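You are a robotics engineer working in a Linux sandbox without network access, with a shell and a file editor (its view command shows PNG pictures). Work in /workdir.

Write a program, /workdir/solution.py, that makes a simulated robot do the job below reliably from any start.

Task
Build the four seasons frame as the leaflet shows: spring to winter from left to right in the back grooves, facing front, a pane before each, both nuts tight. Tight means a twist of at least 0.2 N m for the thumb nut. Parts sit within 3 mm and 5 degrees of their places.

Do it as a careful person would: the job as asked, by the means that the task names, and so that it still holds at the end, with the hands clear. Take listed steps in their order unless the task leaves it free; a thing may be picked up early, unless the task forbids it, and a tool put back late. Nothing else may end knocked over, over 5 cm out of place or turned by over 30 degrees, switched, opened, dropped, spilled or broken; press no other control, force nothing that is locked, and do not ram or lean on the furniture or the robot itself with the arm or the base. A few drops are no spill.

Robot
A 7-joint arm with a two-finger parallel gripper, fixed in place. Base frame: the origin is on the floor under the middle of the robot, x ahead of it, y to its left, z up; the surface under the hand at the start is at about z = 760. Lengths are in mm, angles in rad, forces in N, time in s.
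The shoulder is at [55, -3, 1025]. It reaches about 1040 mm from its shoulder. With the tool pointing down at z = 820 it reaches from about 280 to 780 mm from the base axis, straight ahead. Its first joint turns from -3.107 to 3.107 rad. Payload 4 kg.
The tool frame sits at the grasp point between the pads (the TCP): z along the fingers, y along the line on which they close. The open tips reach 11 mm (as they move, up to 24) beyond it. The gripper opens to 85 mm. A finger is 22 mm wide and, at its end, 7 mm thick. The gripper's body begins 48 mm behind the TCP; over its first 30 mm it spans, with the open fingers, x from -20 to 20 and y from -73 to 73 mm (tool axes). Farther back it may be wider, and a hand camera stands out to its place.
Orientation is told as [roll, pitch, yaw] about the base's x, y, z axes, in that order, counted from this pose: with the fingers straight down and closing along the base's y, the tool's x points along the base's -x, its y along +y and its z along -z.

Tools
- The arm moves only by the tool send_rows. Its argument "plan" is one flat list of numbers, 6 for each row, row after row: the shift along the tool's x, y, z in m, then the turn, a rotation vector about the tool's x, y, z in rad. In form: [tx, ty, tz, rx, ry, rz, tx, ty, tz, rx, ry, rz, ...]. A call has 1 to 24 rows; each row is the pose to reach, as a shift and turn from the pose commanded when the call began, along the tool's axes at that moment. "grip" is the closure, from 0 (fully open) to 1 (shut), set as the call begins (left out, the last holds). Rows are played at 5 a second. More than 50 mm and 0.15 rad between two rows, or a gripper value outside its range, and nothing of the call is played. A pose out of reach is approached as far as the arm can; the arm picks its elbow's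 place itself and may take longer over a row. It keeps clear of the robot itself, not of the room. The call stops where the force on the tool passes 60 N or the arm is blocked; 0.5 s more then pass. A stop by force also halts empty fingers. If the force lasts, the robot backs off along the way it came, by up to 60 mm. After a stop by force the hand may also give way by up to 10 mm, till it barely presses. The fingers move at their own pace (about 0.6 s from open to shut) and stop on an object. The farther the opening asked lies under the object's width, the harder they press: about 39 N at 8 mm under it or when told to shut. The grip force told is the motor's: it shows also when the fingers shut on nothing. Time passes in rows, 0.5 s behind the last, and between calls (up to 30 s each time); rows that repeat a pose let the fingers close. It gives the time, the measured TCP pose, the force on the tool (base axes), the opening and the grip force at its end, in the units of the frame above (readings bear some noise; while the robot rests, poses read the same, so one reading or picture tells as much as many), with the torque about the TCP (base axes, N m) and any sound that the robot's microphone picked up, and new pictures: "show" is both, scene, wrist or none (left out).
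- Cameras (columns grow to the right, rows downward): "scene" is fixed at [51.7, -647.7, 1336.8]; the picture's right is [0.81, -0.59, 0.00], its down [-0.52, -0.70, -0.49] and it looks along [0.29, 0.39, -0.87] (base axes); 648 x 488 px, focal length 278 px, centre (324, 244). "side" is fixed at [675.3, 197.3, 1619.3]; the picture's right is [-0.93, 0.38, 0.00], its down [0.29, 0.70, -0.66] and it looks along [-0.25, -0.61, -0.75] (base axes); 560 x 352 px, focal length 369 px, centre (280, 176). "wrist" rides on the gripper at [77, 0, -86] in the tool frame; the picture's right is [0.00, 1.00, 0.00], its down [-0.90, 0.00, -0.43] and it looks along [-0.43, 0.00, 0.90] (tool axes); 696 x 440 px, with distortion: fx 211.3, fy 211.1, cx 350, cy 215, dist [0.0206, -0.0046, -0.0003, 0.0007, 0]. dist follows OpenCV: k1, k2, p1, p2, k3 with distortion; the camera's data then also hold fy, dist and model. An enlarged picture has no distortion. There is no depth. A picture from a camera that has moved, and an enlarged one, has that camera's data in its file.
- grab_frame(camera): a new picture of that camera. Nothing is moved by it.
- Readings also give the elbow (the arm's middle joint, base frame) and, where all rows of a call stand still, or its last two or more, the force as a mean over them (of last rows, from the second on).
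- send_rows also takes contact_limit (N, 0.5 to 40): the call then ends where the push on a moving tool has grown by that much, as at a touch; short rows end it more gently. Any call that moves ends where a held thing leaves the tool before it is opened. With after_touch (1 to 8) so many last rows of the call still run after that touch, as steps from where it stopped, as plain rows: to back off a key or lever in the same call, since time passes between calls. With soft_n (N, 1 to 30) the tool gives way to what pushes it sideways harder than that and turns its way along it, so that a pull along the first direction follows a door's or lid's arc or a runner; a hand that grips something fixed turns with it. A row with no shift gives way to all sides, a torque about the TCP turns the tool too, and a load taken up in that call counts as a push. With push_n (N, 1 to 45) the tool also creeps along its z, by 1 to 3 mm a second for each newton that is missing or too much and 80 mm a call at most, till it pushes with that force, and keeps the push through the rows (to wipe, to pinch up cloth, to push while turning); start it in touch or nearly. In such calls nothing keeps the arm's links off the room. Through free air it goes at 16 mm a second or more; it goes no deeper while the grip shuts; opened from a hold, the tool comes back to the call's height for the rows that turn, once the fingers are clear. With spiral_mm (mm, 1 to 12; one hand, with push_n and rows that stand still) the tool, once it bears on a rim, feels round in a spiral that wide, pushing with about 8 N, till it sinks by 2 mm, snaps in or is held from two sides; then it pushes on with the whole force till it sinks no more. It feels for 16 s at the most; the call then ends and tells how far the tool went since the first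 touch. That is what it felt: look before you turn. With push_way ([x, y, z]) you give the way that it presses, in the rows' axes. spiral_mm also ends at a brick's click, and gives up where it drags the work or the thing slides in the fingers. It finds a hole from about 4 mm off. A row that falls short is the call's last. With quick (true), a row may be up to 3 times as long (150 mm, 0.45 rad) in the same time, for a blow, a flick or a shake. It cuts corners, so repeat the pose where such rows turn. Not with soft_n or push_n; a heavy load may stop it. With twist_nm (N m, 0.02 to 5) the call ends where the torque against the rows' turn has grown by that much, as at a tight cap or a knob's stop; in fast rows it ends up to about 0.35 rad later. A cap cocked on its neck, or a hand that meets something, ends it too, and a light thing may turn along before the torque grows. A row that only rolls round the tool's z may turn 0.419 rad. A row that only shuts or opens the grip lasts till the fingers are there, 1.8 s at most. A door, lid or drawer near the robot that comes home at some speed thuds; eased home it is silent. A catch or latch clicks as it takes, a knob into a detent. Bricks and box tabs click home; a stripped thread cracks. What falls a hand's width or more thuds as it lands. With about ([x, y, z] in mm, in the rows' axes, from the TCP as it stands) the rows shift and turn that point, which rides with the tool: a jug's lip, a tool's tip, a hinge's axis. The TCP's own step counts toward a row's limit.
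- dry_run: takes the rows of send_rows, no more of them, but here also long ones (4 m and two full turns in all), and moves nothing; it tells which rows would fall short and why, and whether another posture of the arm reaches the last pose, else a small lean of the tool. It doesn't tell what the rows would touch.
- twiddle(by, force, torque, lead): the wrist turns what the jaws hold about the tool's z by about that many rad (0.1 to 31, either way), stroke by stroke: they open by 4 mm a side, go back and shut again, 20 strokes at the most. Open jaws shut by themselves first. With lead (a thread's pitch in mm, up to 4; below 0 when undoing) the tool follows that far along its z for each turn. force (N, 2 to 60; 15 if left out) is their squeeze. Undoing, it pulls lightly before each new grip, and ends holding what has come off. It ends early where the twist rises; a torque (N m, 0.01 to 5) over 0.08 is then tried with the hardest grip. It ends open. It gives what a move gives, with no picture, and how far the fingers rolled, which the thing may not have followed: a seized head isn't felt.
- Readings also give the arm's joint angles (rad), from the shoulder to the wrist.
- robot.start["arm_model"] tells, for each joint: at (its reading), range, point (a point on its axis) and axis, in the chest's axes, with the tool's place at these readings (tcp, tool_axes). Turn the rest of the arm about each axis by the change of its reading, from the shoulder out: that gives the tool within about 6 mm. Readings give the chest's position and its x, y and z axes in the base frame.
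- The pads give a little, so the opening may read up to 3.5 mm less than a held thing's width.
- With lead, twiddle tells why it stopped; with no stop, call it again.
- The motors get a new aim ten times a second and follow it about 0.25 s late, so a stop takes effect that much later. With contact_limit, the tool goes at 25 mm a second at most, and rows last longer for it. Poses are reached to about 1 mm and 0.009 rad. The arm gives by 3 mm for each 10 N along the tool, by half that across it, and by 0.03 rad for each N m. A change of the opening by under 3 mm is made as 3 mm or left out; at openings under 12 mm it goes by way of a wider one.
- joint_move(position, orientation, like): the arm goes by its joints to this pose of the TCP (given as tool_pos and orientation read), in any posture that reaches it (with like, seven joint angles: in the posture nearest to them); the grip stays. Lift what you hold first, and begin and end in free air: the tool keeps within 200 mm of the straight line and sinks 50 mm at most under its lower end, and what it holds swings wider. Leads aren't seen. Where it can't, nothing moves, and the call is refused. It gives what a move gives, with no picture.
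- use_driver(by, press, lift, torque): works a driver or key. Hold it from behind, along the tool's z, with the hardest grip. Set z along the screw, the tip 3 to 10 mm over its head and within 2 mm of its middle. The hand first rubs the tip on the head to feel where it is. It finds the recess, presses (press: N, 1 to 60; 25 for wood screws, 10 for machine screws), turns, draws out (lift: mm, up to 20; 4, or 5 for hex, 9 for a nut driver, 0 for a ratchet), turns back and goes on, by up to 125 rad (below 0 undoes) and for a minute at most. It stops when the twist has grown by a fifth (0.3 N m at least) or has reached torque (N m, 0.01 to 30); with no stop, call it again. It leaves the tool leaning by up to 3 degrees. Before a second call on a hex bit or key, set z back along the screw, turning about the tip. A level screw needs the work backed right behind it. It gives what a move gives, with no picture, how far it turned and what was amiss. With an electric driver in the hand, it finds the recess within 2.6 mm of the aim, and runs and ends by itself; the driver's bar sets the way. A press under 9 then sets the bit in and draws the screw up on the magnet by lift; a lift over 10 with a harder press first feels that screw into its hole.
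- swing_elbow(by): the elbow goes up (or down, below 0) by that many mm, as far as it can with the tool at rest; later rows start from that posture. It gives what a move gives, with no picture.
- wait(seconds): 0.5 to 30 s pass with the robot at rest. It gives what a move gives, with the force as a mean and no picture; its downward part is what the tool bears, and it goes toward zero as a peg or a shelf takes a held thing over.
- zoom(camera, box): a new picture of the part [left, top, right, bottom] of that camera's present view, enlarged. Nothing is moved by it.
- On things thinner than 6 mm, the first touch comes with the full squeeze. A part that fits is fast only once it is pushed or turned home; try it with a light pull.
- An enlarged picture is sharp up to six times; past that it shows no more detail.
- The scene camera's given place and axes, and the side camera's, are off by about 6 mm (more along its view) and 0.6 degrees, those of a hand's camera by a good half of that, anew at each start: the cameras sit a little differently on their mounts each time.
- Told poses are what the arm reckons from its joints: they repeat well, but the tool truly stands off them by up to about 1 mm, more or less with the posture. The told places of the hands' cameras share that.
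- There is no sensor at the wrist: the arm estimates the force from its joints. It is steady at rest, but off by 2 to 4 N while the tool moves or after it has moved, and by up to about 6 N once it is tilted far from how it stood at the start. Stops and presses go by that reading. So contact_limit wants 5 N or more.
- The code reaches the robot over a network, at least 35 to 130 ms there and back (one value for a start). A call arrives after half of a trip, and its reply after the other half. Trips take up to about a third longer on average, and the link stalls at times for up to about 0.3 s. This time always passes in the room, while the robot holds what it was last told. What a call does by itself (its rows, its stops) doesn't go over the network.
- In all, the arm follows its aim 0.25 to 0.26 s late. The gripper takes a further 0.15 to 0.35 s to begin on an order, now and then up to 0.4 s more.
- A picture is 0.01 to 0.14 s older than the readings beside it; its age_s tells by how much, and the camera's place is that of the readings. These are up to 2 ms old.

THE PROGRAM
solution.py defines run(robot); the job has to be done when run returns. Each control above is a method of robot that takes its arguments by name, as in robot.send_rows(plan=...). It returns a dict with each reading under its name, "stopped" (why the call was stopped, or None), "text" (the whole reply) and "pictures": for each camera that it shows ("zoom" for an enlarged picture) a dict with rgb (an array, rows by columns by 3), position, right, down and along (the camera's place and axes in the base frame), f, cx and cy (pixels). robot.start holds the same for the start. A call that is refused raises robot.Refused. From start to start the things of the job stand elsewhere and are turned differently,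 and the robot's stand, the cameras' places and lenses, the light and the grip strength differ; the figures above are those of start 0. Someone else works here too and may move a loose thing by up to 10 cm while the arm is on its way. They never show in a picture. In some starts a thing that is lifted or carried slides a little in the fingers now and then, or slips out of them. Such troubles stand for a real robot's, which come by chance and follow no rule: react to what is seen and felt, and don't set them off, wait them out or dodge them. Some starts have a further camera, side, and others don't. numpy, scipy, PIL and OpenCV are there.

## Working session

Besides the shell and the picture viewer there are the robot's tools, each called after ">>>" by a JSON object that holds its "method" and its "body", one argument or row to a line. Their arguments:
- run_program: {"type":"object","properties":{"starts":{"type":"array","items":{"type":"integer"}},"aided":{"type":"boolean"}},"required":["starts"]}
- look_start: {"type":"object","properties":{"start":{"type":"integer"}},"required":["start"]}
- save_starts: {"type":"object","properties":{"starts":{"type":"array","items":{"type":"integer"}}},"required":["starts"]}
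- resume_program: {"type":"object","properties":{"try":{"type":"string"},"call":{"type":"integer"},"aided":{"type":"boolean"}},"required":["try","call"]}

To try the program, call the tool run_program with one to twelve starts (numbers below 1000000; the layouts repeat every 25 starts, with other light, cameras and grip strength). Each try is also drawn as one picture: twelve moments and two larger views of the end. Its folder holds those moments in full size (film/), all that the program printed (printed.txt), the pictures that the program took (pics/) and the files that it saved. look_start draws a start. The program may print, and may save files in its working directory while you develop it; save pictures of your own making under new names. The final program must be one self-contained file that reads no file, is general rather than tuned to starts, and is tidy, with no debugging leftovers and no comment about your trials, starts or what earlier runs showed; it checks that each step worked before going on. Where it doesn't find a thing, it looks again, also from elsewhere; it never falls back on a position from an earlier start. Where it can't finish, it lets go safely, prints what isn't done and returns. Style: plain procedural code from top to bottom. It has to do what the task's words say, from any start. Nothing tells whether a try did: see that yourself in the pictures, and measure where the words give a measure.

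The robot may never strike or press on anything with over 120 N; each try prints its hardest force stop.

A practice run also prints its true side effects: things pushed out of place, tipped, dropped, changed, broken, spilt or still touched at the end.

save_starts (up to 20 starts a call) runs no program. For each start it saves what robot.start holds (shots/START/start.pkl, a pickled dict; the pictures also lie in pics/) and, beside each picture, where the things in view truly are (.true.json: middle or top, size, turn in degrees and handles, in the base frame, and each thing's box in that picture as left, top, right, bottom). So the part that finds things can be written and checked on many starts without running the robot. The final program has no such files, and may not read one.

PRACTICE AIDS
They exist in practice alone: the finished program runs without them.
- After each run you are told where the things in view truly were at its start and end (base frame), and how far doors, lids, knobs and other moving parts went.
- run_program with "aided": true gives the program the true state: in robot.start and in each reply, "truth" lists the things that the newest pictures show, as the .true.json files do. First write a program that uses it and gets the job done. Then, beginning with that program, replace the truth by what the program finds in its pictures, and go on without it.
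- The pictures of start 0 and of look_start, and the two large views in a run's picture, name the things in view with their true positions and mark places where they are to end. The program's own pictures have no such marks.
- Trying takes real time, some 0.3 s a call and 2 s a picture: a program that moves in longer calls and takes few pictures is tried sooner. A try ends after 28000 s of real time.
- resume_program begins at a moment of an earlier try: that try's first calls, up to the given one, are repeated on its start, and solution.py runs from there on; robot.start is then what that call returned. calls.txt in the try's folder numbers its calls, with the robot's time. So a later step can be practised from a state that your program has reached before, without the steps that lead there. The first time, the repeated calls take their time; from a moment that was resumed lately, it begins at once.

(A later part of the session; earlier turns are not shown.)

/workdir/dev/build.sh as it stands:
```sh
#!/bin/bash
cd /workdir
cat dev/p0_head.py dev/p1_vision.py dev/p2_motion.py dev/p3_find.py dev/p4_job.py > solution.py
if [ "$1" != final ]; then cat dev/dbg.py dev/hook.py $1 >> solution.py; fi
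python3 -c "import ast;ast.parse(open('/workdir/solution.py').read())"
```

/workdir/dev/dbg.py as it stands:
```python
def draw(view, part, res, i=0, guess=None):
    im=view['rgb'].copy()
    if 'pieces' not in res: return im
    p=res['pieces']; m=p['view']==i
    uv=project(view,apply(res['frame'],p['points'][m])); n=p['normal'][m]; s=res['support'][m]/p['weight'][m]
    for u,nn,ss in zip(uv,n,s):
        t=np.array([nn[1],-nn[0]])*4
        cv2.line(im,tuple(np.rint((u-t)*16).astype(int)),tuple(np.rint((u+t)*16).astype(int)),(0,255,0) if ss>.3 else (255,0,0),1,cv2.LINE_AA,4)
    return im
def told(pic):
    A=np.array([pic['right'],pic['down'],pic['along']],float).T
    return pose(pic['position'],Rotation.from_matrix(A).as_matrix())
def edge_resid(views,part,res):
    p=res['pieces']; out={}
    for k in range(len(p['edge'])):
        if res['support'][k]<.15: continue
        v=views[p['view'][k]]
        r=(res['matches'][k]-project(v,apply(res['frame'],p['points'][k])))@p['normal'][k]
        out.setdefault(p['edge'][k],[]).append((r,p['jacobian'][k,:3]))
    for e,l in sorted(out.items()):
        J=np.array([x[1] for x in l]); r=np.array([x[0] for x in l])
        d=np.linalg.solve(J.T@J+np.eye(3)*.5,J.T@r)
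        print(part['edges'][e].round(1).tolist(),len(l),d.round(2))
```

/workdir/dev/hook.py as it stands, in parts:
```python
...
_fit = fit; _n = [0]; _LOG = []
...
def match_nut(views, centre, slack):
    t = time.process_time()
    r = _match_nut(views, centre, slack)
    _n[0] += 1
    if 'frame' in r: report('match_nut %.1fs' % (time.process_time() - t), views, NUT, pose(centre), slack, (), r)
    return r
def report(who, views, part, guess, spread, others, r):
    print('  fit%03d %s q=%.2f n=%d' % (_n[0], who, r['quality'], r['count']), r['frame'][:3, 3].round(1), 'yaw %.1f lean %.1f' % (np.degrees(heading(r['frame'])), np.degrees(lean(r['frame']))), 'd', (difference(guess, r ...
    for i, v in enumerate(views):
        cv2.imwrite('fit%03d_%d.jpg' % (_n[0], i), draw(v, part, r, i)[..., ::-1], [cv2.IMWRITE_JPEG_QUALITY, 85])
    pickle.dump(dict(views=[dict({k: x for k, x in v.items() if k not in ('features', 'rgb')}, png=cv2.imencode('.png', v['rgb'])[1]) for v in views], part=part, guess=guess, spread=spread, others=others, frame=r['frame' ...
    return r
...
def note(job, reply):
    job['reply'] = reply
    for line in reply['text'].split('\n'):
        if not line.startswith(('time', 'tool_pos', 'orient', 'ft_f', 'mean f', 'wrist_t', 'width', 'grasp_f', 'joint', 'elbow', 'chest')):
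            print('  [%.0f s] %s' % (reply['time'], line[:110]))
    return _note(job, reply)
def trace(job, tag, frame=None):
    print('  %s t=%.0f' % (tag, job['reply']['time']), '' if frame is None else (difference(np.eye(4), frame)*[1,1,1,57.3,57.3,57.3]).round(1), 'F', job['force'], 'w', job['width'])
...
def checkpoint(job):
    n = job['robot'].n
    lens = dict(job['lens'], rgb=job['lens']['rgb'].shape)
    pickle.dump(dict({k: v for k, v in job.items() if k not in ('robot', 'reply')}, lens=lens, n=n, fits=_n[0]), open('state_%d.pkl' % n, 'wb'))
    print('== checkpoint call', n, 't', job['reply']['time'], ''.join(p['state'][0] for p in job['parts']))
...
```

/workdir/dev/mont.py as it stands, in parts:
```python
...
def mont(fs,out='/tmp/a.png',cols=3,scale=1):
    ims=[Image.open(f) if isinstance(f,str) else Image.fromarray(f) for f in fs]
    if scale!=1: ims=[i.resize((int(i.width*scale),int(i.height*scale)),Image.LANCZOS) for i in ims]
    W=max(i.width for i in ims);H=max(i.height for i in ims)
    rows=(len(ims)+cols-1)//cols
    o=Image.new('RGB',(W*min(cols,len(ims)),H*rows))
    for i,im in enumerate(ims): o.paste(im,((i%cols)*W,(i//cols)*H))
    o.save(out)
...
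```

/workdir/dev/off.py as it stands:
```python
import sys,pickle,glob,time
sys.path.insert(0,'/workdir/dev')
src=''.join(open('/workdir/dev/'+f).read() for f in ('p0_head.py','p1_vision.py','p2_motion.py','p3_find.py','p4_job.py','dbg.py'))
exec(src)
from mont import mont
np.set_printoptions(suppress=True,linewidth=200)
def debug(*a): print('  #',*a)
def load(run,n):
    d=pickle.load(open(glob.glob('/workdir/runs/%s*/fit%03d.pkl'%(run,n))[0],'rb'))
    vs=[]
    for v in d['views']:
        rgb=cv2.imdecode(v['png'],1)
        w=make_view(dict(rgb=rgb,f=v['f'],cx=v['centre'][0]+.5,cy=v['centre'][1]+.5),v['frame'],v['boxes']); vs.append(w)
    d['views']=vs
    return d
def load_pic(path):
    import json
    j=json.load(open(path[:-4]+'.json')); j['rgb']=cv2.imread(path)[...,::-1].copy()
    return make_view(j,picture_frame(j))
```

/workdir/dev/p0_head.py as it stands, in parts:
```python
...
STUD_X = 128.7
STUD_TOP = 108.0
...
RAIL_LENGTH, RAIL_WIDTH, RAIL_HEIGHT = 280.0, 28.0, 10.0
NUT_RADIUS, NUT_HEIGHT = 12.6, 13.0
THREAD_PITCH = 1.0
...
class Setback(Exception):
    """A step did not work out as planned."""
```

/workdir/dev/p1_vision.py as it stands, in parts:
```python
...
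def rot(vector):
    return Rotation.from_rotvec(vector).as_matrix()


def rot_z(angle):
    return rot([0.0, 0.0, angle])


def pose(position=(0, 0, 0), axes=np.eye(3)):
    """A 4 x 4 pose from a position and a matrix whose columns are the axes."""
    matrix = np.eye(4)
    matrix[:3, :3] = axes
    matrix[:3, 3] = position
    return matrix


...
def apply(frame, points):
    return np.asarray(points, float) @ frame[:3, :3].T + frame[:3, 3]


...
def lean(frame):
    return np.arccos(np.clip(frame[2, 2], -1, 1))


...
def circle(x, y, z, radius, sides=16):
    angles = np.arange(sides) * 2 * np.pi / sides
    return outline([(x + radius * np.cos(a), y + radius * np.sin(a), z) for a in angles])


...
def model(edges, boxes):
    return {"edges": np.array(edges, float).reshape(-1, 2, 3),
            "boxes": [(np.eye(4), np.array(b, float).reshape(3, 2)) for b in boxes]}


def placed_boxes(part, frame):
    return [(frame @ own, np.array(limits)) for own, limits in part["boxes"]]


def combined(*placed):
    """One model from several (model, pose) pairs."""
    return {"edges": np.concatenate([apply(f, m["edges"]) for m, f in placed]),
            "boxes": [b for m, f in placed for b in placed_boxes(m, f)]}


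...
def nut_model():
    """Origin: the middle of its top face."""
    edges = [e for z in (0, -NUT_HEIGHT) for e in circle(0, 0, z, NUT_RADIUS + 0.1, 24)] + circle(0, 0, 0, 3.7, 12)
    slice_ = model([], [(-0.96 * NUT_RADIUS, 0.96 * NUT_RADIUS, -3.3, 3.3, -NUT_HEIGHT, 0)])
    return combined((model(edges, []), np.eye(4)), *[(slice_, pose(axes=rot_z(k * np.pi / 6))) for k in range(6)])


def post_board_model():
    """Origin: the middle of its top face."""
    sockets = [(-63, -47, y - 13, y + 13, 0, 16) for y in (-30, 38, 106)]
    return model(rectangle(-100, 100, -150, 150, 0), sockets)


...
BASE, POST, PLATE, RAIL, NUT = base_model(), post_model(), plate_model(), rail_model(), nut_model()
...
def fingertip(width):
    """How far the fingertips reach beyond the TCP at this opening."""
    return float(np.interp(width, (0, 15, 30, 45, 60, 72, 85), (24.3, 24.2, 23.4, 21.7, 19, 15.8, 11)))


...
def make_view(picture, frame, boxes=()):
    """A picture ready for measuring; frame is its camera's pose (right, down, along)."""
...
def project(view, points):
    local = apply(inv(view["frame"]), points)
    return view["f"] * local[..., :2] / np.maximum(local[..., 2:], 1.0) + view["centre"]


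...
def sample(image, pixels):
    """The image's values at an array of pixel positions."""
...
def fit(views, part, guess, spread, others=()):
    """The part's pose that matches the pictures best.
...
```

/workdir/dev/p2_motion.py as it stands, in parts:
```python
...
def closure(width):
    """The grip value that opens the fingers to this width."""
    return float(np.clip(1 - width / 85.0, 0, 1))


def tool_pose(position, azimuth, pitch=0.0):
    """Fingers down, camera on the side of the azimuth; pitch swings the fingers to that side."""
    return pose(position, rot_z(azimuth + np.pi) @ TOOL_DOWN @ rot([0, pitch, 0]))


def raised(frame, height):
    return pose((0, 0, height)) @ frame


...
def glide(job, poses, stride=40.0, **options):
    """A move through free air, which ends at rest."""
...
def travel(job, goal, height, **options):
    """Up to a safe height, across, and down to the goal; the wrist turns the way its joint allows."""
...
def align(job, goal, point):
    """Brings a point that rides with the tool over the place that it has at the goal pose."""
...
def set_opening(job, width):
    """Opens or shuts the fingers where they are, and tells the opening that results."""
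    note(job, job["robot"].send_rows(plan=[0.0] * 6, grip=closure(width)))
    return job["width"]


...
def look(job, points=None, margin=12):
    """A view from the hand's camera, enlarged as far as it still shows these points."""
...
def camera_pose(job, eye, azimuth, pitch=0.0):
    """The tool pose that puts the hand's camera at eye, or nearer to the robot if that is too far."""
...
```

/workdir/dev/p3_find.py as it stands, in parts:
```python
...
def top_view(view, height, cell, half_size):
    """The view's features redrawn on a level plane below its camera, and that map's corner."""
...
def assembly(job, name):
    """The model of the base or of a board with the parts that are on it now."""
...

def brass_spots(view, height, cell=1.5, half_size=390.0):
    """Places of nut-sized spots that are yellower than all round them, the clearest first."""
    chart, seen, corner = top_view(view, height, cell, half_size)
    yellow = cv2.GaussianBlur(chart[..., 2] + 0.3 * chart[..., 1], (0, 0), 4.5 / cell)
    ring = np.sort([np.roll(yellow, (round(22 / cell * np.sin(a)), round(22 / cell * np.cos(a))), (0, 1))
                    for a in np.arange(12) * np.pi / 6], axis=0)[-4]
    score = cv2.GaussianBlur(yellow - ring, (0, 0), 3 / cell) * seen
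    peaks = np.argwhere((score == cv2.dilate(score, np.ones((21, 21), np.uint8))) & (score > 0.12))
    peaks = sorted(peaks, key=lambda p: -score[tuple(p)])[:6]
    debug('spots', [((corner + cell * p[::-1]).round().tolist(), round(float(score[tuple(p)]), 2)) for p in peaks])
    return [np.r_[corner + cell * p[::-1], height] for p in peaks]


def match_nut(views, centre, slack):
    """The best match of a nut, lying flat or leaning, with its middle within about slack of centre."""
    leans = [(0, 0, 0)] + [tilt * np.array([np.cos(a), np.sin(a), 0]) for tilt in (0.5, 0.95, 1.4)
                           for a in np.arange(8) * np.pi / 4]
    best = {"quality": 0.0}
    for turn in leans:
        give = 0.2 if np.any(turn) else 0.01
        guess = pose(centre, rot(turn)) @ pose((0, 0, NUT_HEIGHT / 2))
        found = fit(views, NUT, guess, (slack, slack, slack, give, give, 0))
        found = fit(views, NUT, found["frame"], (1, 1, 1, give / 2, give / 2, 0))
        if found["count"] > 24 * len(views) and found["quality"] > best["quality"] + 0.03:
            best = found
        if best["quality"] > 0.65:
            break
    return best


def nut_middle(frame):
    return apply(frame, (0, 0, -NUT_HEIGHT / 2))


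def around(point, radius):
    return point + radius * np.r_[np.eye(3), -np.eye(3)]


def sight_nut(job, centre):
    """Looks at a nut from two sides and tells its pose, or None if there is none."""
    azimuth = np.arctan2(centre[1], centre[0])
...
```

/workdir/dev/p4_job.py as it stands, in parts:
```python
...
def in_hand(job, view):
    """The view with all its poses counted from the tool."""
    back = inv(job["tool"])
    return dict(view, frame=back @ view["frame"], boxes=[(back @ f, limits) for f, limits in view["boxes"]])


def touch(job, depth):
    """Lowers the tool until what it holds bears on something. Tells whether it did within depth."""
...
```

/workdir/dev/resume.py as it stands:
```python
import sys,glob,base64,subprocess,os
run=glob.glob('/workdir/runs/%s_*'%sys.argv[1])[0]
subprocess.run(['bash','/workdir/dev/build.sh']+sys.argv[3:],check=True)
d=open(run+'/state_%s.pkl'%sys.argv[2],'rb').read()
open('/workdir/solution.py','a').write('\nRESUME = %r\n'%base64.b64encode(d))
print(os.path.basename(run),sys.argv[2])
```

View /tmp/a.png

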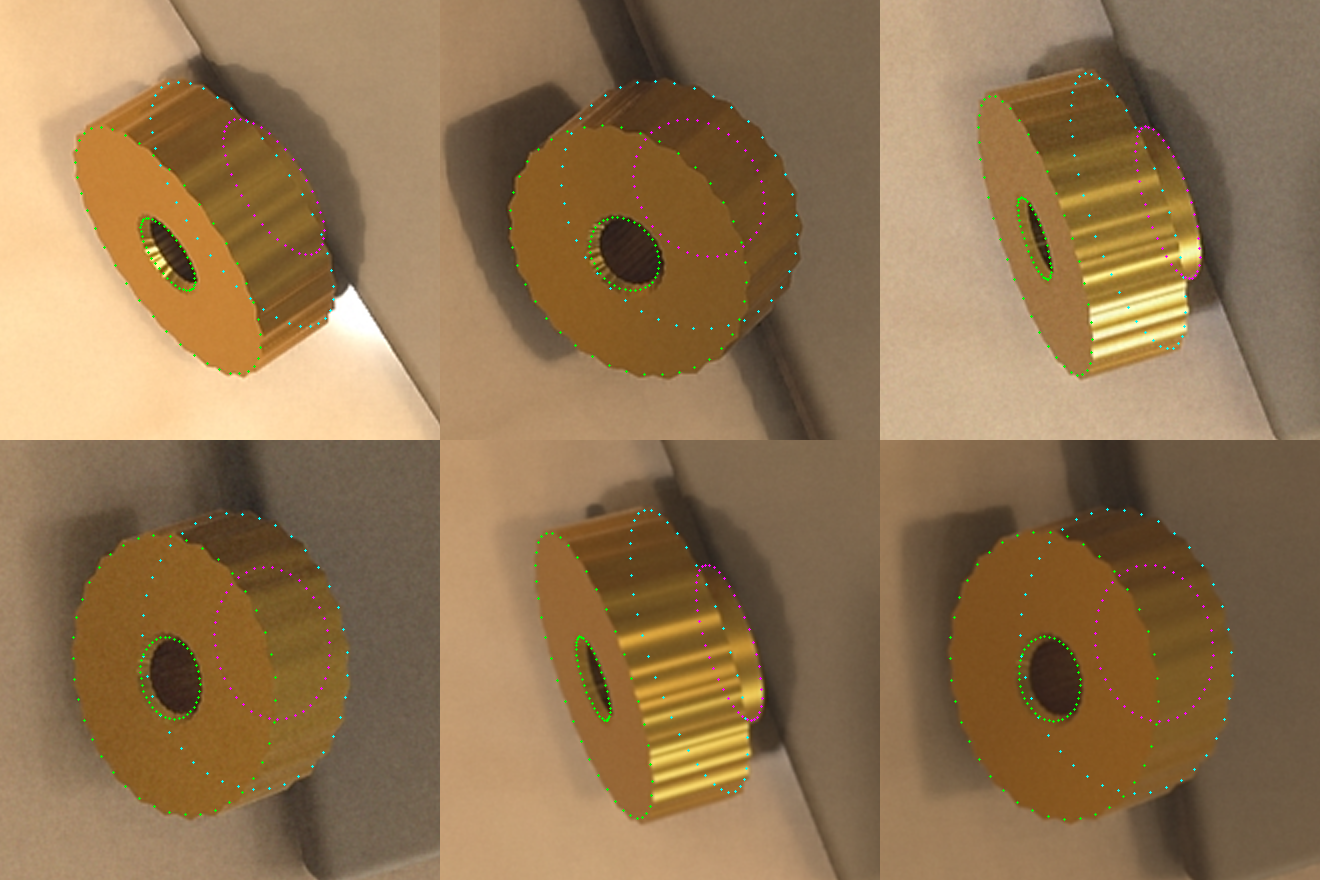

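```bash
cd /workdir
python3 - <<'E'
p='dev/p0_head.py'
s=open(p).read()
s=s.replace('NUT_RADIUS, NUT_HEIGHT = 12.6, 13.0','NUT_RADIUS, NUT_HEIGHT, WHEEL_HEIGHT = 12.75, 13.0, 9.0')
open(p,'w').write(s)
p='dev/p1_vision.py'
s=open(p).read()
i=s.index('    edges = [e for z in (0, -NUT_HEIGHT)'); j=s.index('def post_board_model')
s=s[:i]+'''    edges = circle(0, 0, 0, 3.9, 12) + [e for z in (0, -WHEEL_HEIGHT) for e in circle(0, 0, z, NUT_RADIUS + 0.1, 24)]
    strip = model([], [(-0.96 * NUT_RADIUS, 0.96 * NUT_RADIUS, -3.3, 3.3, -WHEEL_HEIGHT, 0)])
    return combined((model(edges, []), np.eye(4)), *[(strip, pose(axes=rot_z(k * np.pi / 6))) for k in range(6)])


'''+s[j:]
open(p,'w').write(s)
p='dev/p3_find.py'
s=open(p).read()
i=s.index('def brass_spots'); j=s.index('def around(')
s=s[:i]+'''def brass_spots(view, height, cell=1.5, half_size=390.0):
    """Places of nut-sized spots that are yellower or shine brighter than all round them, the clearest first."""
    chart, seen, corner = top_view(view, height, cell, half_size)
    shifts = [(round(22 / cell * np.sin(a)), round(22 / cell * np.cos(a))) for a in np.arange(12) * np.pi / 6]
    score = 0
    for tint in ((0, 0.3, 1), (0.5, 0, -0.5)):
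        level = cv2.GaussianBlur(chart @ np.array(tint, np.float32), (0, 0), 4.5 / cell)
        ring = np.sort([np.roll(level, shift, (0, 1)) for shift in shifts], axis=0)[-3]
        score = np.maximum(score, cv2.GaussianBlur(level - ring, (0, 0), 3 / cell) * seen)
    peaks = np.argwhere((score == cv2.dilate(score, np.ones((21, 21), np.uint8))) & (score > 0.1))
    peaks = sorted(peaks, key=lambda p: -score[tuple(p)])[:8]
    debug('spots', [((corner + cell * p[::-1]).round().tolist(), round(float(score[tuple(p)]), 2)) for p in peaks])
    return [np.r_[corner + cell * p[::-1], height] for p in peaks]


def looks_like_nut(view, frame):
    """Whether the view shows an even face at this pose that differs from its hole and from its ground."""
    hole, face, ground = (sample(view["features"], project(view, apply(frame, np.array(circle(0, 0, 0, r, 24))[:, 0])))
                          for r in (1.8, 8.5, 16.5))
    unevenness = np.percentile(np.linalg.norm(face - np.roll(face, 6, axis=0), axis=1), 75)
    contrast = min(np.median(np.linalg.norm(face - other, axis=1)) for other in (hole, ground))
    EVID.append((round(float(unevenness), 2), round(float(contrast), 2)))
    return contrast > max(0.25, 1.5 * unevenness)


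def match_nut(views, centre, slack):
    """The pose of a nut, lying flat or leaning, with its middle within about slack of centre, or None."""
    leans = [tilt * np.array([np.cos(a), np.sin(a), 0]) for tilt in (0.55, 0.95) for a in np.arange(8) * np.pi / 4]
    best = {"quality": 0.3, "frame": None}
    for turn, give in [((0, 0, 0), 0.005)] + [(turn, 0.2) for turn in leans]:
        guess = pose(centre, rot(turn)) @ pose((0, 0, NUT_HEIGHT / 2))
        found = fit(views, NUT, guess, (slack, slack, slack, give, give, 0))
        found = fit(views, NUT, found["frame"], (1, 1, 1, give / 2, give / 2, 0))
        possible = not np.any(turn) or 0.35 < lean(found["frame"]) < 1.2
        if possible and found["quality"] > best["quality"] and any([looks_like_nut(v, found["frame"]) for v in views]):
            best = dict(found, evid=EVID[-len(views):])
            if not np.any(turn) and best["quality"] > 0.45:
                break
    return best


def nut_middle(frame):
    return apply(frame, (0, 0, -NUT_HEIGHT / 2))


EVID = []


'''+s[j:]
open(p,'w').write(s)
E
python3 - <<'E'
exec(open('/workdir/dev/off.py').read())
for s in (0,6,12,19,13,31):
    run='012_start%d/'%s
    print(run)
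    v=load_pic(sorted(glob.glob('runs/'+run+'pics/*_zoom.png'))[2])
    brass_spots(v,773)
    for f in sorted(glob.glob('runs/'+run+'fit*.pkl'))[2:]:
        n=int(f[-7:-4]); d=load(run[:-1]+'/../'+run[:-1],n) if 0 else None
        dd=pickle.load(open(f,'rb')); vs=[make_view(dict(rgb=cv2.imdecode(v['png'],1),f=v['f'],cx=v['centre'][0]+.5,cy=v['centre'][1]+.5),v['frame'],v['boxes']) for v in dd['views']]
        r=match_nut(vs,dd['guess'][:3,3],3)
        print('  ',n,len(vs),dd['guess'][:3,3].round(),None if r['frame'] is None else (round(r['quality'],2),nut_middle(r['frame']).round(1),round(np.degrees(lean(r['frame']))),r['evid']))
E
```

```text
012_start0/
  # spots [([202.0, -580.0], 0.87), ([234.0, -505.0], 0.74), ([457.0, -487.0], 0.33), ([69.0, -688.0], 0.22), ([391.0, -515.0], 0.15), ([361.0, -506.0], 0.14), ([556.0, -311.0], 0.12), ([402.0, -541.0], 0.1)]
   3 1 [ 202. -580.  773.] None
   4 1 [ 234. -505.  773.] (np.float64(0.63), array([ 234.3, -509.1,  773.2]), 50, [(0.07, 0.94)])
   5 1 [ 457. -487.  773.] None
   6 1 [ 391. -517.  773.] None
   7 1 [ 595. -371.  773.] None
   8 2 [ 203. -576.  780.] (np.float64(0.58), array([ 203. , -576.4,  776.2]), 0, [(0.07, 0.82), (0.14, 1.31)])
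   9 2 [ 234. -509.  773.] (np.float64(0.65), array([ 233.8, -508.7,  771.8]), 49, [(0.06, 1.1), (0.14, 1.12)])
   10 2 [ 451. -491.  770.] None
   11 2 [ 388. -514.  774.] None
   12 2 [ 593. -369.  775.] None
012_start6/
  # spots [([172.0, -508.0], 0.96), ([244.0, -440.0], 0.79), ([403.0, -458.0], 0.52), ([-158.0, -314.0], 0.37), ([86.0, -640.0], 0.26), ([342.0, -594.0], 0.14), ([356.0, -480.0], 0.12), ([330.0, -472.0], 0.11)]
   3 1 [ 172. -508.  773.] (np.float64(0.55), array([ 173.6, -509.3,  777.2]), 0, [(0.36, 1.23)])
   4 1 [ 244. -442.  773.] (np.float64(0.67), array([ 244.6, -442.1,  774.1]), 59, [(0.05, 0.52)])
   5 1 [ 403. -458.  773.] None
   6 1 [ 360. -482.  773.] None
   7 1 [ 337. -593.  773.] None
   8 2 [ 173. -508.  778.] (np.float64(0.52), array([ 173. , -509.7,  777.7]), 0, [(0.19, 0.82), (0.1, 1.21)])
   9 2 [ 245. -442.  774.] (np.float64(0.67), array([ 243.4, -441.3,  773.8]), 59, [(0.06, 0.57), (0.11, 1.16)])
   10 2 [ 404. -457.  777.] None
   11 2 [ 365. -489.  774.] None
   12 2 [ 340. -595.  777.] None
012_start12/
  # spots [([212.0, -604.0], 0.89), ([400.0, -528.0], 0.39), ([70.0, -717.0], 0.27), ([340.0, -255.0], 0.18), ([244.0, -528.0], 0.16), ([352.0, -552.0], 0.13), ([322.0, -544.0], 0.12)]
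   3 1 [ 212. -606.  773.] None
   4 1 [ 400. -528.  773.] None
   5 1 [ 352. -553.  773.] None
   6 2 [ 211. -603.  775.] (np.float64(0.61), array([ 210.8, -600.8,  768.9]), 0, [(0.24, 0.77), (0.09, 1.22)])
   7 2 [ 406. -533.  774.] None
   8 2 [ 358. -560.  774.] None
012_start19/
  # spots [([220.0, -571.0], 0.96), ([486.0, -430.0], 0.56), ([262.0, -421.0], 0.52), ([298.0, -498.0], 0.19), ([127.0, -678.0], 0.18), ([427.0, -477.0], 0.17), ([658.0, -285.0], 0.16), ([267.0, -768.0], 0.15)]
   3 1 [ 220. -573.  773.] (np.float64(0.61), array([ 223.1, -571.3,  778.4]), 0, [(0.63, 1.24)])
   4 1 [ 486. -430.  773.] None
   5 1 [ 262. -420.  773.] None
   6 1 [ 424. -475.  773.] None
   7 1 [ 267. -768.  773.] None
   8 1 [ 390. -619.  773.] None
   9 2 [ 223. -571.  783.] (np.float64(0.46), array([ 224. , -572.4,  780. ]), 0, [(0.01, 0.77), (0.15, 1.32)])
   11 2 [ 264. -426.  774.] (np.float64(0.53), array([ 264.7, -425.8,  772.4]), 0, [(0.01, 0.62), (0.14, 1.18)])
   12 2 [ 430. -482.  774.] None
   13 2 [ 393. -619.  777.] None
012_start13/
  # spots [([184.0, -615.0], 1.1), ([412.0, -518.0], 0.38), ([66.0, -732.0], 0.28), ([240.0, -560.0], 0.26), ([-179.0, -392.0], 0.24), ([270.0, -255.0], 0.14), ([198.0, -578.0], 0.14), ([526.0, -347.0], 0.11)]
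   3 1 [ 184. -615.  773.] (np.float64(0.66), array([ 185.9, -616.8,  779.3]), 0, [(0.23, 1.37)])
   4 1 [ 412. -518.  773.] None
   5 1 [ 358. -552.  773.] None
   6 1 [ 198. -578.  773.] (np.float64(0.64), array([ 205.5, -578.3,  779.9]), 0, [(0.4, 0.83)])
   7 2 [ 186. -617.  784.] (np.float64(0.56), array([ 185.3, -617.8,  776.8]), 0, [(0.47, 0.82), (0.09, 1.22)])
   8 2 [ 413. -517.  777.] None
   9 2 [ 364. -559.  774.] None
   10 2 [ 205. -577.  779.] (np.float64(0.46), array([ 204.7, -578.5,  777.2]), 0, [(0.41, 0.85), (0.1, 1.18)])
012_start31/
  # spots [([173.0, -507.0], 0.93), ([245.0, -439.0], 0.75), ([406.0, -457.0], 0.42), ([88.0, -639.0], 0.32), ([330.0, -471.0], 0.11), ([528.0, -270.0], 0.1)]
   3 1 [ 174. -507.  773.] (np.float64(0.51), array([ 175.2, -509.5,  780.5]), 0, [(0.38, 1.14)])
   4 1 [ 245. -439.  773.] (np.float64(0.61), array([ 245.8, -441. ,  775.1]), 59, [(0.04, 0.54)])
   5 1 [ 406. -457.  773.] None
   6 1 [ 362. -481.  773.] None
   7 2 [ 174. -509.  781.] (np.float64(0.57), array([ 175. , -510.6,  779.6]), 0, [(0.35, 0.85), (0.11, 1.25)])
   8 2 [ 246. -441.  773.] (np.float64(0.66), array([ 246. , -442.1,  776.5]), 59, [(0.05, 0.43), (0.1, 1.07)])
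   9 2 [ 407. -456.  777.] None
   10 2 [ 368. -488.  774.] None
```

```bash
cd /workdir && python3 - <<'E'
exec(open('/workdir/dev/off.py').read())
ims=[]
for run,n in (('012_start0',3),('012_start12',3),('012_start19',5)):
    d=load(run,n); views=d['views']; centre=d['guess'][:3,3]
    guess = pose(centre) @ pose((0, 0, NUT_HEIGHT / 2))
    f1=fit(views,NUT,guess,(3,3,3,.005,.005,0)); f2=fit(views,NUT,f1['frame'],(1,1,1,.003,.003,0))
    print(f1['quality'],f2['quality'],f2['frame'][:3,3],looks_like_nut(views[0],f2['frame']),EVID[-1])
    ims+=[draw(views[0],NUT,f1),draw(views[0],NUT,f2)]
mont(ims,'/tmp/a.png',2,.8)
E
```

```text
0.7400393903780255 0.7425737283909055 [ 202.99655445 -575.88627225  783.83770236] False (1.17, 1.05)
0.7278280151388895 0.7296877668030998 [ 211.36546557 -602.51364147  778.09953804] False (0.88, 1.09)
0.7313587886726098 0.7320673028698179 [ 263.77493838 -425.12521699  778.47431858] False (0.44, 0.62)
```

View /tmp/a.png

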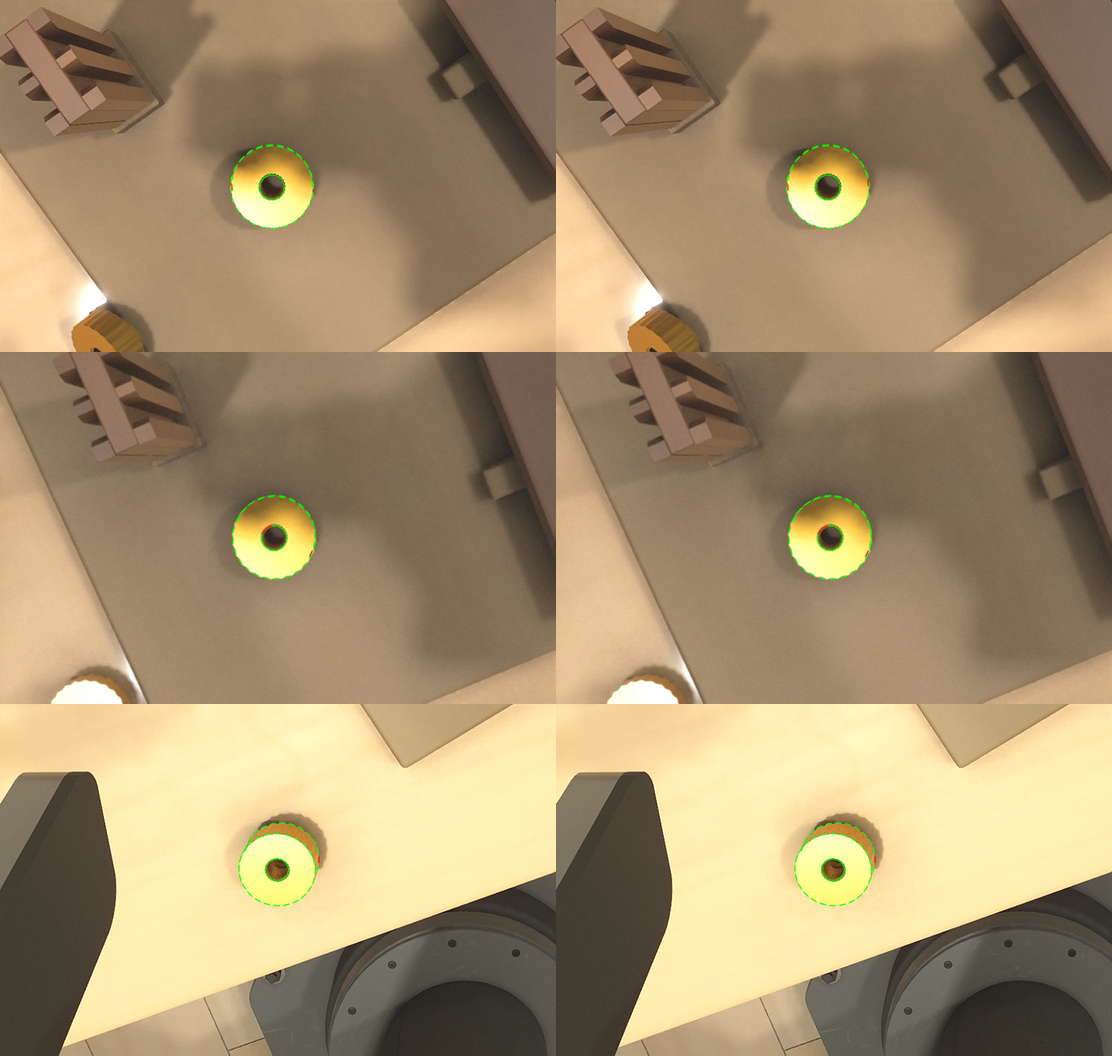

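```bash
cd /workdir && python3 - <<'E'
exec(open('/workdir/dev/off.py').read())
def ev(view,frame):
    hole, face, ground = (sample(view["features"], project(view, apply(frame, np.array(circle(0, 0, 0, r, 24))[:, 0]))) for r in (1.8, 8.5, 16.5))
    return round(float(np.percentile(np.linalg.norm(face-hole,axis=1),30)),2), round(float(np.percentile(np.linalg.norm(face-ground,axis=1),50)),2)
for s in (0,6,12,19,13,31):
    for f in sorted(glob.glob('runs/012_start%d/fit*.pkl'%s))[2:]:
        n=int(f[-7:-4]); d=load('012_start%d'%s if s!=1 else '',n) if 0 else None
        dd=pickle.load(open(f,'rb')); views=[make_view(dict(rgb=cv2.imdecode(v['png'],1),f=v['f'],cx=v['centre'][0]+.5,cy=v['centre'][1]+.5),v['frame'],v['boxes']) for v in dd['views']]
        centre=dd['guess'][:3,3]; out=[]
        leans = [tilt * np.array([np.cos(a), np.sin(a), 0]) for tilt in (0.55, 0.95) for a in np.arange(8) * np.pi / 4]
        for turn, give in [((0, 0, 0), 0.005)] + [(turn, 0.2) for turn in leans]:
            guess = pose(centre, rot(turn)) @ pose((0, 0, NUT_HEIGHT / 2))
            found = fit(views, NUT, guess, (3,3,3, give, give, 0))
            found = fit(views, NUT, found["frame"], (1, 1, 1, give / 2, give / 2, 0))
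            if not np.any(turn) or 0.35 < lean(found["frame"]) < 1.2:
                out.append((round(float(found['quality']),2),round(np.degrees(lean(found['frame']))),[ev(v,found['frame']) for v in views]))
        print(s,n,centre.round(),sorted(out,reverse=True)[:2])
E
```

```text
0 3 [ 202. -580.  773.] [(0.74, 0, [(1.59, 1.05)]), (0.45, 27, [(1.49, 0.73)])]
0 4 [ 234. -505.  773.] [(0.63, 50, [(0.81, 1.29)]), (0.62, 50, [(0.79, 1.27)])]
0 5 [ 457. -487.  773.] [(0.3, 52, [(0.3, 0.06)]), (0.24, 41, [(0.34, 0.6)])]
0 6 [ 391. -517.  773.] [(0.17, 36, [(0.04, 0.53)]), (0.16, 33, [(0.04, 0.56)])]
0 7 [ 595. -371.  773.] [(0.07, 59, [(0.02, 0.04)]), (0.07, 33, [(0.03, 0.05)])]
0 8 [ 203. -576.  780.] [(0.58, 0, [(1.88, 0.82), (1.6, 1.31)]), (0.31, 41, [(1.0, 0.84), (0.2, 1.32)])]
0 9 [ 234. -509.  773.] [(0.65, 49, [(0.91, 1.14), (1.21, 1.12)]), (0.65, 49, [(0.9, 1.15), (1.19, 1.12)])]
0 10 [ 451. -491.  770.] [(0.09, 21, [(0.04, 0.1), (0.03, 0.1)]), (0.08, 44, [(0.03, 0.05), (0.04, 0.07)])]
0 11 [ 388. -514.  774.] [(0.11, 43, [(0.04, 0.14), (0.12, 0.19)]), (0.1, 60, [(0.05, 0.32), (0.22, 0.15)])]
0 12 [ 593. -369.  775.] [(0.11, 47, [(0.47, 0.06), (0.05, 0.08)]), (0.1, 45, [(0.48, 0.38), (0.04, 0.06)])]
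6 3 [ 172. -508.  773.] [(0.55, 0, [(1.28, 1.23)]), (0.45, 48, [(0.37, 1.2)])]
6 4 [ 244. -442.  773.] [(0.67, 59, [(0.31, 0.85)]), (0.28, 60, [(0.33, 1.04)])]
6 5 [ 403. -458.  773.] [(0.25, 59, [(0.8, 0.6)]), (0.23, 59, [(0.41, 0.52)])]
6 6 [ 360. -482.  773.] [(0.17, 46, [(0.05, 0.15)]), (0.16, 37, [(0.07, 0.15)])]
6 7 [ 337. -593.  773.] [(0.15, 28, [(0.09, 0.24)]), (0.14, 57, [(0.07, 0.22)])]
6 8 [ 173. -508.  778.] [(0.52, 0, [(1.61, 0.82), (1.2, 1.21)]), (0.29, 36, [(1.05, 0.82), (0.26, 1.18)])]
6 9 [ 245. -442.  774.] [(0.67, 59, [(0.47, 0.75), (1.22, 1.16)]), (0.31, 40, [(0.57, 0.81), (0.09, 1.05)])]
6 10 [ 404. -457.  777.] [(0.08, 46, [(0.03, 0.06), (0.07, 0.1)]), (0.08, 22, [(0.04, 0.07), (0.06, 0.08)])]
6 11 [ 365. -489.  774.] [(0.08, 56, [(0.06, 0.31), (0.12, 0.13)]), (0.08, 40, [(0.03, 0.3), (0.04, 0.12)])]
6 12 [ 340. -595.  777.] [(0.11, 52, [(0.15, 0.3), (0.09, 0.15)]), (0.09, 66, [(0.09, 0.31), (0.18, 0.16)])]
12 3 [ 212. -606.  773.] [(0.73, 0, [(1.61, 1.09)]), (0.37, 39, [(0.41, 1.11)])]
12 4 [ 400. -528.  773.] [(0.26, 68, [(0.04, 0.37)]), (0.21, 67, [(0.04, 0.06)])]
12 5 [ 352. -553.  773.] [(0.16, 22, [(0.04, 0.51)]), (0.15, 56, [(0.05, 0.53)])]
12 6 [ 211. -603.  775.] [(0.61, 0, [(1.56, 0.77), (1.3, 1.22)]), (0.31, 41, [(0.22, 0.79), (0.25, 1.25)])]
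12 7 [ 406. -533.  774.] [(0.09, 56, [(0.02, 0.11), (0.04, 0.05)]), (0.08, 31, [(0.03, 0.05), (0.04, 0.12)])]
12 8 [ 358. -560.  774.] [(0.05, 58, [(0.02, 0.04), (0.03, 0.06)]), (0.05, 46, [(0.17, 0.1), (0.07, 0.13)])]
19 3 [ 220. -573.  773.] [(0.61, 0, [(1.58, 1.24)]), (0.47, 35, [(1.66, 1.01)])]
19 4 [ 486. -430.  773.] [(0.31, 52, [(0.17, 0.06)]), (0.23, 34, [(0.68, 0.59)])]
19 5 [ 262. -420.  773.] [(0.73, 0, [(1.24, 0.62)]), (0.6, 53, [(1.27, 0.61)])]
19 6 [ 424. -475.  773.] [(0.17, 28, [(0.04, 0.57)]), (0.16, 0, [(0.04, 0.64)])]
19 7 [ 267. -768.  773.] [(0.29, 64, [(0.22, 0.62)]), (0.27, 64, [(0.1, 0.23)])]
19 8 [ 390. -619.  773.] [(0.21, 50, [(0.02, 0.45)]), (0.19, 50, [(0.03, 0.48)])]
19 9 [ 223. -571.  783.] [(0.46, 0, [(2.03, 0.77), (1.82, 1.32)]), (0.38, 35, [(2.07, 0.8), (1.88, 1.34)])]
19 11 [ 264. -426.  774.] [(0.53, 0, [(2.0, 0.62), (1.18, 1.18)]), (0.26, 44, [(2.0, 0.64), (0.28, 1.11)])]
19 12 [ 430. -482.  774.] [(0.09, 56, [(0.04, 0.08), (0.14, 0.23)]), (0.07, 49, [(0.06, 0.17), (0.06, 0.22)])]
19 13 [ 393. -619.  777.] [(0.07, 47, [(0.02, 0.1), (0.06, 0.07)]), (0.07, 24, [(0.22, 0.13), (0.12, 0.14)])]
13 3 [ 184. -615.  773.] [(0.66, 0, [(1.8, 1.37)]), (0.46, 36, [(0.89, 1.36)])]
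13 4 [ 412. -518.  773.] [(0.28, 55, [(0.54, 0.09)]), (0.22, 58, [(0.06, 0.04)])]
13 5 [ 358. -552.  773.] [(0.16, 26, [(0.04, 0.52)]), (0.15, 45, [(0.03, 0.1)])]
13 6 [ 198. -578.  773.] [(0.64, 0, [(1.43, 0.83)]), (0.48, 22, [(1.38, 0.86)])]
13 7 [ 186. -617.  784.] [(0.56, 0, [(1.47, 0.82), (1.32, 1.22)]), (0.41, 31, [(1.5, 0.82), (1.26, 1.15)])]
13 8 [ 413. -517.  777.] [(0.07, 25, [(0.03, 0.04), (0.07, 0.04)]), (0.06, 55, [(0.03, 0.06), (0.05, 0.14)])]
13 9 [ 364. -559.  774.] [(0.08, 32, [(0.02, 0.19), (0.02, 0.15)]), (0.08, 26, [(0.02, 0.29), (0.02, 0.12)])]
13 10 [ 205. -577.  779.] [(0.46, 0, [(1.47, 0.85), (1.31, 1.18)]), (0.4, 32, [(1.5, 0.83), (1.26, 1.16)])]
31 3 [ 174. -507.  773.] [(0.51, 0, [(1.43, 1.14)]), (0.47, 25, [(1.24, 1.11)])]
31 4 [ 245. -439.  773.] [(0.61, 59, [(0.33, 0.84)]), (0.61, 59, [(0.32, 0.84)])]
31 5 [ 406. -457.  773.] [(0.24, 40, [(0.06, 0.43)]), (0.22, 67, [(0.04, 0.53)])]
31 6 [ 362. -481.  773.] [(0.17, 23, [(0.04, 0.49)]), (0.16, 46, [(0.03, 0.09)])]
31 7 [ 174. -509.  781.] [(0.57, 0, [(1.54, 0.85), (1.49, 1.25)]), (0.29, 40, [(0.31, 0.86), (0.23, 1.26)])]
31 8 [ 246. -441.  773.] [(0.66, 59, [(0.4, 0.69), (1.18, 1.07)]), (0.66, 59, [(0.4, 0.69), (1.17, 1.07)])]
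31 9 [ 407. -456.  777.] [(0.1, 25, [(0.03, 0.06), (0.06, 0.14)]), (0.08, 51, [(0.03, 0.05), (0.06, 0.07)])]
31 10 [ 368. -488.  774.] [(0.08, 48, [(0.02, 0.14), (0.02, 0.2)]), (0.08, 0, [(0.03, 0.24), (0.04, 0.08)])]
```

```bash
cd /workdir && python3 - <<'E'
p='dev/p3_find.py'
s=open(p).read()
i=s.index('def brass_spots')
s=s[:i]+'''def brass_spots(view, height, cell=1.5, half_size=390.0):
    """Places of nut-sized spots that are yellower or shine brighter than all round them, the clearest first."""
    chart, seen, corner = top_view(view, height, cell, half_size)
    shifts = [(round(22 / cell * np.sin(a)), round(22 / cell * np.cos(a))) for a in np.arange(12) * np.pi / 6]
    score = 0
    for tint in ((0, 0.3, 1), (0.5, 0, -0.5)):
        level = cv2.GaussianBlur(chart @ np.array(tint, np.float32), (0, 0), 4.5 / cell)
        ring = np.sort([np.roll(level, shift, (0, 1)) for shift in shifts], axis=0)[-3]
        score = np.maximum(score, cv2.GaussianBlur(level - ring, (0, 0), 3 / cell) * seen)
    peaks = np.argwhere((score == cv2.dilate(score, np.ones((21, 21), np.uint8))) & (score > 0.12))
    peaks = sorted(peaks, key=lambda p: -score[tuple(p)])[:6]
    debug('spots', [((corner + cell * p[::-1]).round().tolist(), round(float(score[tuple(p)]), 2)) for p in peaks])
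    return [np.r_[corner + cell * p[::-1], height] for p in peaks]


def match_nut(views, centre, slack):
    """The pose of a nut, lying flat or leaning, with its middle within about slack of centre, or None."""
    leans = [tilt * np.array([np.cos(a), np.sin(a), 0]) for tilt in (0.55, 0.95) for a in np.arange(8) * np.pi / 4]
    needed, best = 0.38, None
    for turn, give in [((0, 0, 0), 0.005)] + [(turn, 0.2) for turn in leans]:
        guess = pose(centre, rot(turn)) @ pose((0, 0, NUT_HEIGHT / 2))
        found = fit(views, NUT, guess, (slack, slack, slack, give, give, 0))
        found = fit(views, NUT, found["frame"], (1, 1, 1, give / 2, give / 2, 0))
        flat = not np.any(turn)
        if found["quality"] > needed and found["count"] > 24 and (flat or 0.35 < lean(found["frame"]) < 1.2):
            needed, best = found["quality"] + 0.1 * flat, found["frame"]
        if needed > 0.65:
            break
    return best


def nut_middle(frame):
    return apply(frame, (0, 0, -NUT_HEIGHT / 2))


def around(point, radius):
    return point + radius * np.r_[np.eye(3), -np.eye(3)]


def sight_nut(job, centre):
    """Looks at a nut from two sides and tells its pose, or None if there is none."""
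    azimuth = np.arctan2(centre[1], centre[0])
    views = []
    for side in (-60, 60):
        eye = centre + rot_z(azimuth) @ (35, side, 0)
        eye[2] = job["table"] + 265
        travel(job, camera_pose(job, eye, azimuth), job["table"] + 170, grip=closure(60))
        views.append(look(job, around(centre, 32)))
    return match_nut(views, centre, 3)


def find_nut(job):
    """The pose of a loose nut, looked for from above the post board and from places round it."""
    for spot, height in (((-20, -60), 330), ((-80, -20), 400), ((-20, 60), 400), ((120, -60), 400), ((-220, -60), 400)):
        eye = apply(job["post board"], (*spot, height))
        travel(job, camera_pose(job, eye, np.arctan2(eye[1], eye[0]), 0.3), job["table"] + 200, grip=0.0)
        for centre in brass_spots(look(job), job["table"] + 13):
            frame = match_nut([look(job, around(centre, 25))], centre, 3)
            if frame is not None:
                frame = sight_nut(job, nut_middle(frame))
                if frame is not None:
                    return frame
                break
    raise Setback("a thumb nut was not found")
'''
open(p,'w').write(s)
p='dev/hook.py'
s=open(p).read()
s=s.replace('''    if 'frame' in r: report('match_nut %.1fs' % (time.process_time() - t), views, NUT, pose(centre), slack, (), r)
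''','''    report('match_nut %.1fs %s' % (time.process_time() - t, r is not None), views, NUT, pose(centre), slack, (), _fit(views, NUT, pose(centre) if r is None else r, [.01]*3+[0]*3))
''')
open(p,'w').write(s)
E
cat > dev/x2.py <<'E'
def nuts(job):
    job['robot'].grab_frame(camera='scene')
    return [(t['centre'], t['yaw'], t['tilt']) for t in job['robot'].last['truth'] if t['name'] in ('thumb nut','frame base')]
def experiment(job):
    robot = job['robot']
    for side in (1, -1):
        frame = find_nut(job)
        az = np.arctan2(frame[1, 3], frame[0, 3])
        grasp = tool_pose(apply(frame, (0, 0, fingertip(25) - 10.5)), az)
        glide(job, [raised(grasp, 30)], grip=closure(44))
        glide(job, [grasp], 10)
        set_opening(job, 0)
        held = inv(job['tool']) @ pose(frame[:3, 3], rot_z(az))
        trace(job, 'gripped', held)
        stud = job['base'] @ pose((side * STUD_X, 0, STUD_TOP))
        hover = raised(stud, NUT_HEIGHT + 32) @ inv(held)
        travel(job, hover, hover[2, 3] + 10)
        view = look(job, around(apply(job['tool'] @ held, (0, 0, 0)), 20))
        held = fit([in_hand(job, view)], NUT, held, (2, 0.5, 0.7, 0.01, 0.05, 0))['frame']
        view = look(job, apply(stud, [(x, y, z) for x in (-40, 40) for y in (-36, 36) for z in (0, -108)]))
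        base = fit([view], assembly(job, 'base'), job['base'], (1, 1, .3, .001, .001, .002), placed_boxes(NUT, job['tool'] @ held))['frame']
        stud = base @ pose((side * STUD_X, 0, STUD_TOP))
        align(job, raised(stud, NUT_HEIGHT + 4) @ inv(held), held[:3, 3])
        trace(job, 'aligned', inv(stud) @ job['tool'] @ held)
        touch(job, 14)
        trace(job, 'touched', inv(stud) @ job['tool'] @ held)
        print(nuts(job))
        for k in range(5):
            r = note(job, robot.twiddle(by=6.0 if k == 0 else 31.0, lead=1.0, torque=0.3))
            print(r['text'])
            job['aim'] = job['tool']
            trace(job, 'twiddled', inv(stud) @ job['tool'] @ held)
            print(nuts(job))
            if r['stopped'] or 'twist' in r['text']: break
        glide(job, [raised(job['tool'], 50)], grip=closure(45))
        look(job, around(stud[:3, 3], 30))
        checkpoint(job)
E
python3 dev/resume.py 011 309 dev/x2.py
```

```text
011_start2 309
```

>>> {"method": "resume_program", "body": {
  "try": "011_start2",
  "call": 309,
  "aided": true
}}

```text
start 2: the program ran to its end; ended at 866 s after 56 calls; force stops 0; side effects: none; picture: runs/013_start2/film.png
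truly, at the start (base frame, mm): frame post middle [286.0, -457.0, 821.0], turned -139.0 degrees; frame post middle [330.0, -509.0, 821.0], turned -139.0 degrees; frame post middle [374.0, -561.0, 821.0], turned -139.0 degrees; spring picture middle [653.0, -133.0, 811.0], turned -132.0 degrees; clear pane middle [620.0, 27.0, 811.0], turned -132.0 degrees; summer picture middle [555.0, -45.0, 811.0], turned -132.0 degrees; clear pane middle [669.0, -18.0, 811.0], turned -132.0 degrees; autumn picture middle [702.0, -178.0, 811.0], turned -132.0 degrees; clear pane middle [718.0, -62.0, 811.0], turned -132.0 degrees; winter picture middle [604.0, -89.0, 811.0], turned -132.0 degrees; clear pane middle [766.0, -107.0, 811.0], turned -132.0 degrees; top rail middle [222.0, -552.0, 781.0], turned -49.0 degrees; thumb nut middle [235.0, -406.0, 774.0], turned -17.0 degrees; thumb nut middle [199.0, -429.0, 774.0], turned -139.0 degrees; frame post board middle [263.0, -516.0, 772.0], turned -139.0 degrees; frame base middle [470.0, -293.0, 824.0], turned -135.0 degrees
truly, at the end (base frame, mm): frame post middle [425.0, -339.0, 817.0], turned -134.0 degrees; frame post middle [470.0, -294.0, 817.0], turned -135.0 degrees; frame post middle [514.0, -249.0, 817.0], turned -134.0 degrees; spring picture middle [540.0, -229.0, 823.0], turned -135.0 degrees; clear pane middle [399.0, -358.0, 823.0], turned -135.0 degrees; summer picture middle [495.0, -274.0, 823.0], turned -135.0 degrees; clear pane middle [443.0, -313.0, 823.0], turned -135.0 degrees; autumn picture middle [451.0, -320.0, 823.0], turned -135.0 degrees; clear pane middle [488.0, -269.0, 823.0], turned -135.0 degrees; winter picture middle [405.0, -365.0, 823.0], turned -135.0 degrees; clear pane middle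 [533.0, -223.0, 823.0], turned -135.0 degrees; top rail middle [470.0, -294.0, 873.0], turned -135.0 degrees; thumb nut middle [561.0, -203.0, 884.0], turned -107.0 degrees; thumb nut middle [379.0, -385.0, 884.0], turned 136.0 degrees; frame base middle [470.0, -294.0, 824.0], turned -135.0 degrees; picture board middle [661.0, -76.0, 772.0], turned -132.0 degrees
 axes: [[1.0, 0.0, 0.0], [0.0, 1.0, 0.0], [0.0, 0.0, 1.0]]
fingers rolled: 6.004
strokes: 3
  twiddled t=706 [ 0.5  0.   8.  -0.2  0.2 16.1] F [-0.57 -1.03  0.39] w 37.2
[([561.0, -202.0, 889.0], -81.0, 0), ([379.0, -385.0, 884.0], 135.0, 0), ([470.0, -294.0, 824.0], -135.0, 0)]
  [768 s] fingers rolled: 14.312
  [768 s] strokes: 6
time: 768.2
tool_pos: [560.3, -202.1, 905.6]
orientation: [0.011, 0.0, -0.677]
ft_force: [-0.7, -1.2, -0.1]
mean force: [-0.85, -1.12, -0.2]
wrist_torque: [0.21, -0.29, -0.14]
width: 36.1
grasp_force: 0.0
joint angles: [0.094, 0.794, 0.92, 1.403, -0.651, 1.258, -2.939]
elbow: [363.2, 21.2, 1315.9]
chest position: [-0.0, -0.1, 1025.0]
chest axes: [[1.0, 0.0, 0.0], [0.0, 1.0, 0.0], [0.0, 0.0, 1.0]]
fingers rolled: 14.312
strokes: 6
  twiddled t=768 [ -0.2  -0.7   5.8  -0.4   0.7 -83.9] F [-0.85 -1.12 -0.2 ] w 36.1
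[([561.0, -203.0, 887.0], 178.0, 0), ([379.0, -385.0, 884.0], 135.0, 0), ([470.0, -294.0, 824.0], -135.0, 0)]
  [840 s] fingers rolled: 15.708
  [840 s] strokes: 6
time: 840.4
tool_pos: [560.6, -202.3, 902.6]
orientation: [0.002, -0.012, -0.682]
ft_force: [-1.0, -0.1, -1.2]
mean force: [-0.86, -0.13, -1.17]
wrist_torque: [0.0, -0.55, -0.11]
width: 37.2
grasp_force: 0.1
joint angles: [0.106, 0.796, 0.925, 1.417, -0.651, 1.236, -2.944]
elbow: [363.0, 24.2, 1315.0]
chest position: [-0.0, -0.1, 1025.0]
chest axes: [[1.0, 0.0, 0.0], [0.0, 1.0, 0.0], [0.0, 0.0, 1.0]]
fingers rolled: 15.708
strokes: 6
  twiddled t=840 [ -0.2  -0.2   2.8   0.5   0.8 -84.2] F [-0.86 -0.13 -1.17] w 37.2
[([561.0, -203.0, 885.0], -3.0, 0), ([379.0, -385.0, 884.0], 135.0, 0), ([470.0, -294.0, 824.0], -135.0, 0)]
  [865 s] fingers rolled: 1.658
  [865 s] strokes: 3
  [865 s] stopped: the twist at the wrist rose to the torque asked for
time: 865.0
tool_pos: [560.7, -203.1, 902.4]
orientation: [-0.007, 0.004, 1.679]
ft_force: [0.8, -2.4, -0.5]
mean force: [0.94, -2.32, -0.74]
wrist_torque: [0.26, -0.06, 0.03]
width: 36.7
grasp_force: 0.1
joint angles: [-0.19, 0.674, 0.347, 1.396, -0.241, 1.107, -0.888]
elbow: [319.1, -55.9, 1352.0]
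chest position: [-0.0, -0.1, 1025.0]
chest axes: [[1.0, 0.0, 0.0], [0.0, 1.0, 0.0], [0.0, 0.0, 1.0]]
fingers rolled: 1.658
strokes: 3
stopped: the twist at the wrist rose to the torque asked for
  twiddled t=865 [ 1.3  0.9  2.6  0.5  0.  51.1] F [ 0.94 -2.32 -0.74] w 36.7
[([561.0, -203.0, 884.0], -107.0, 0), ([379.0, -385.0, 884.0], 136.0, 0), ([470.0, -294.0, 824.0], -135.0, 0)]
== checkpoint call 365 t 866.2 bbbbbbbbbbbb
```

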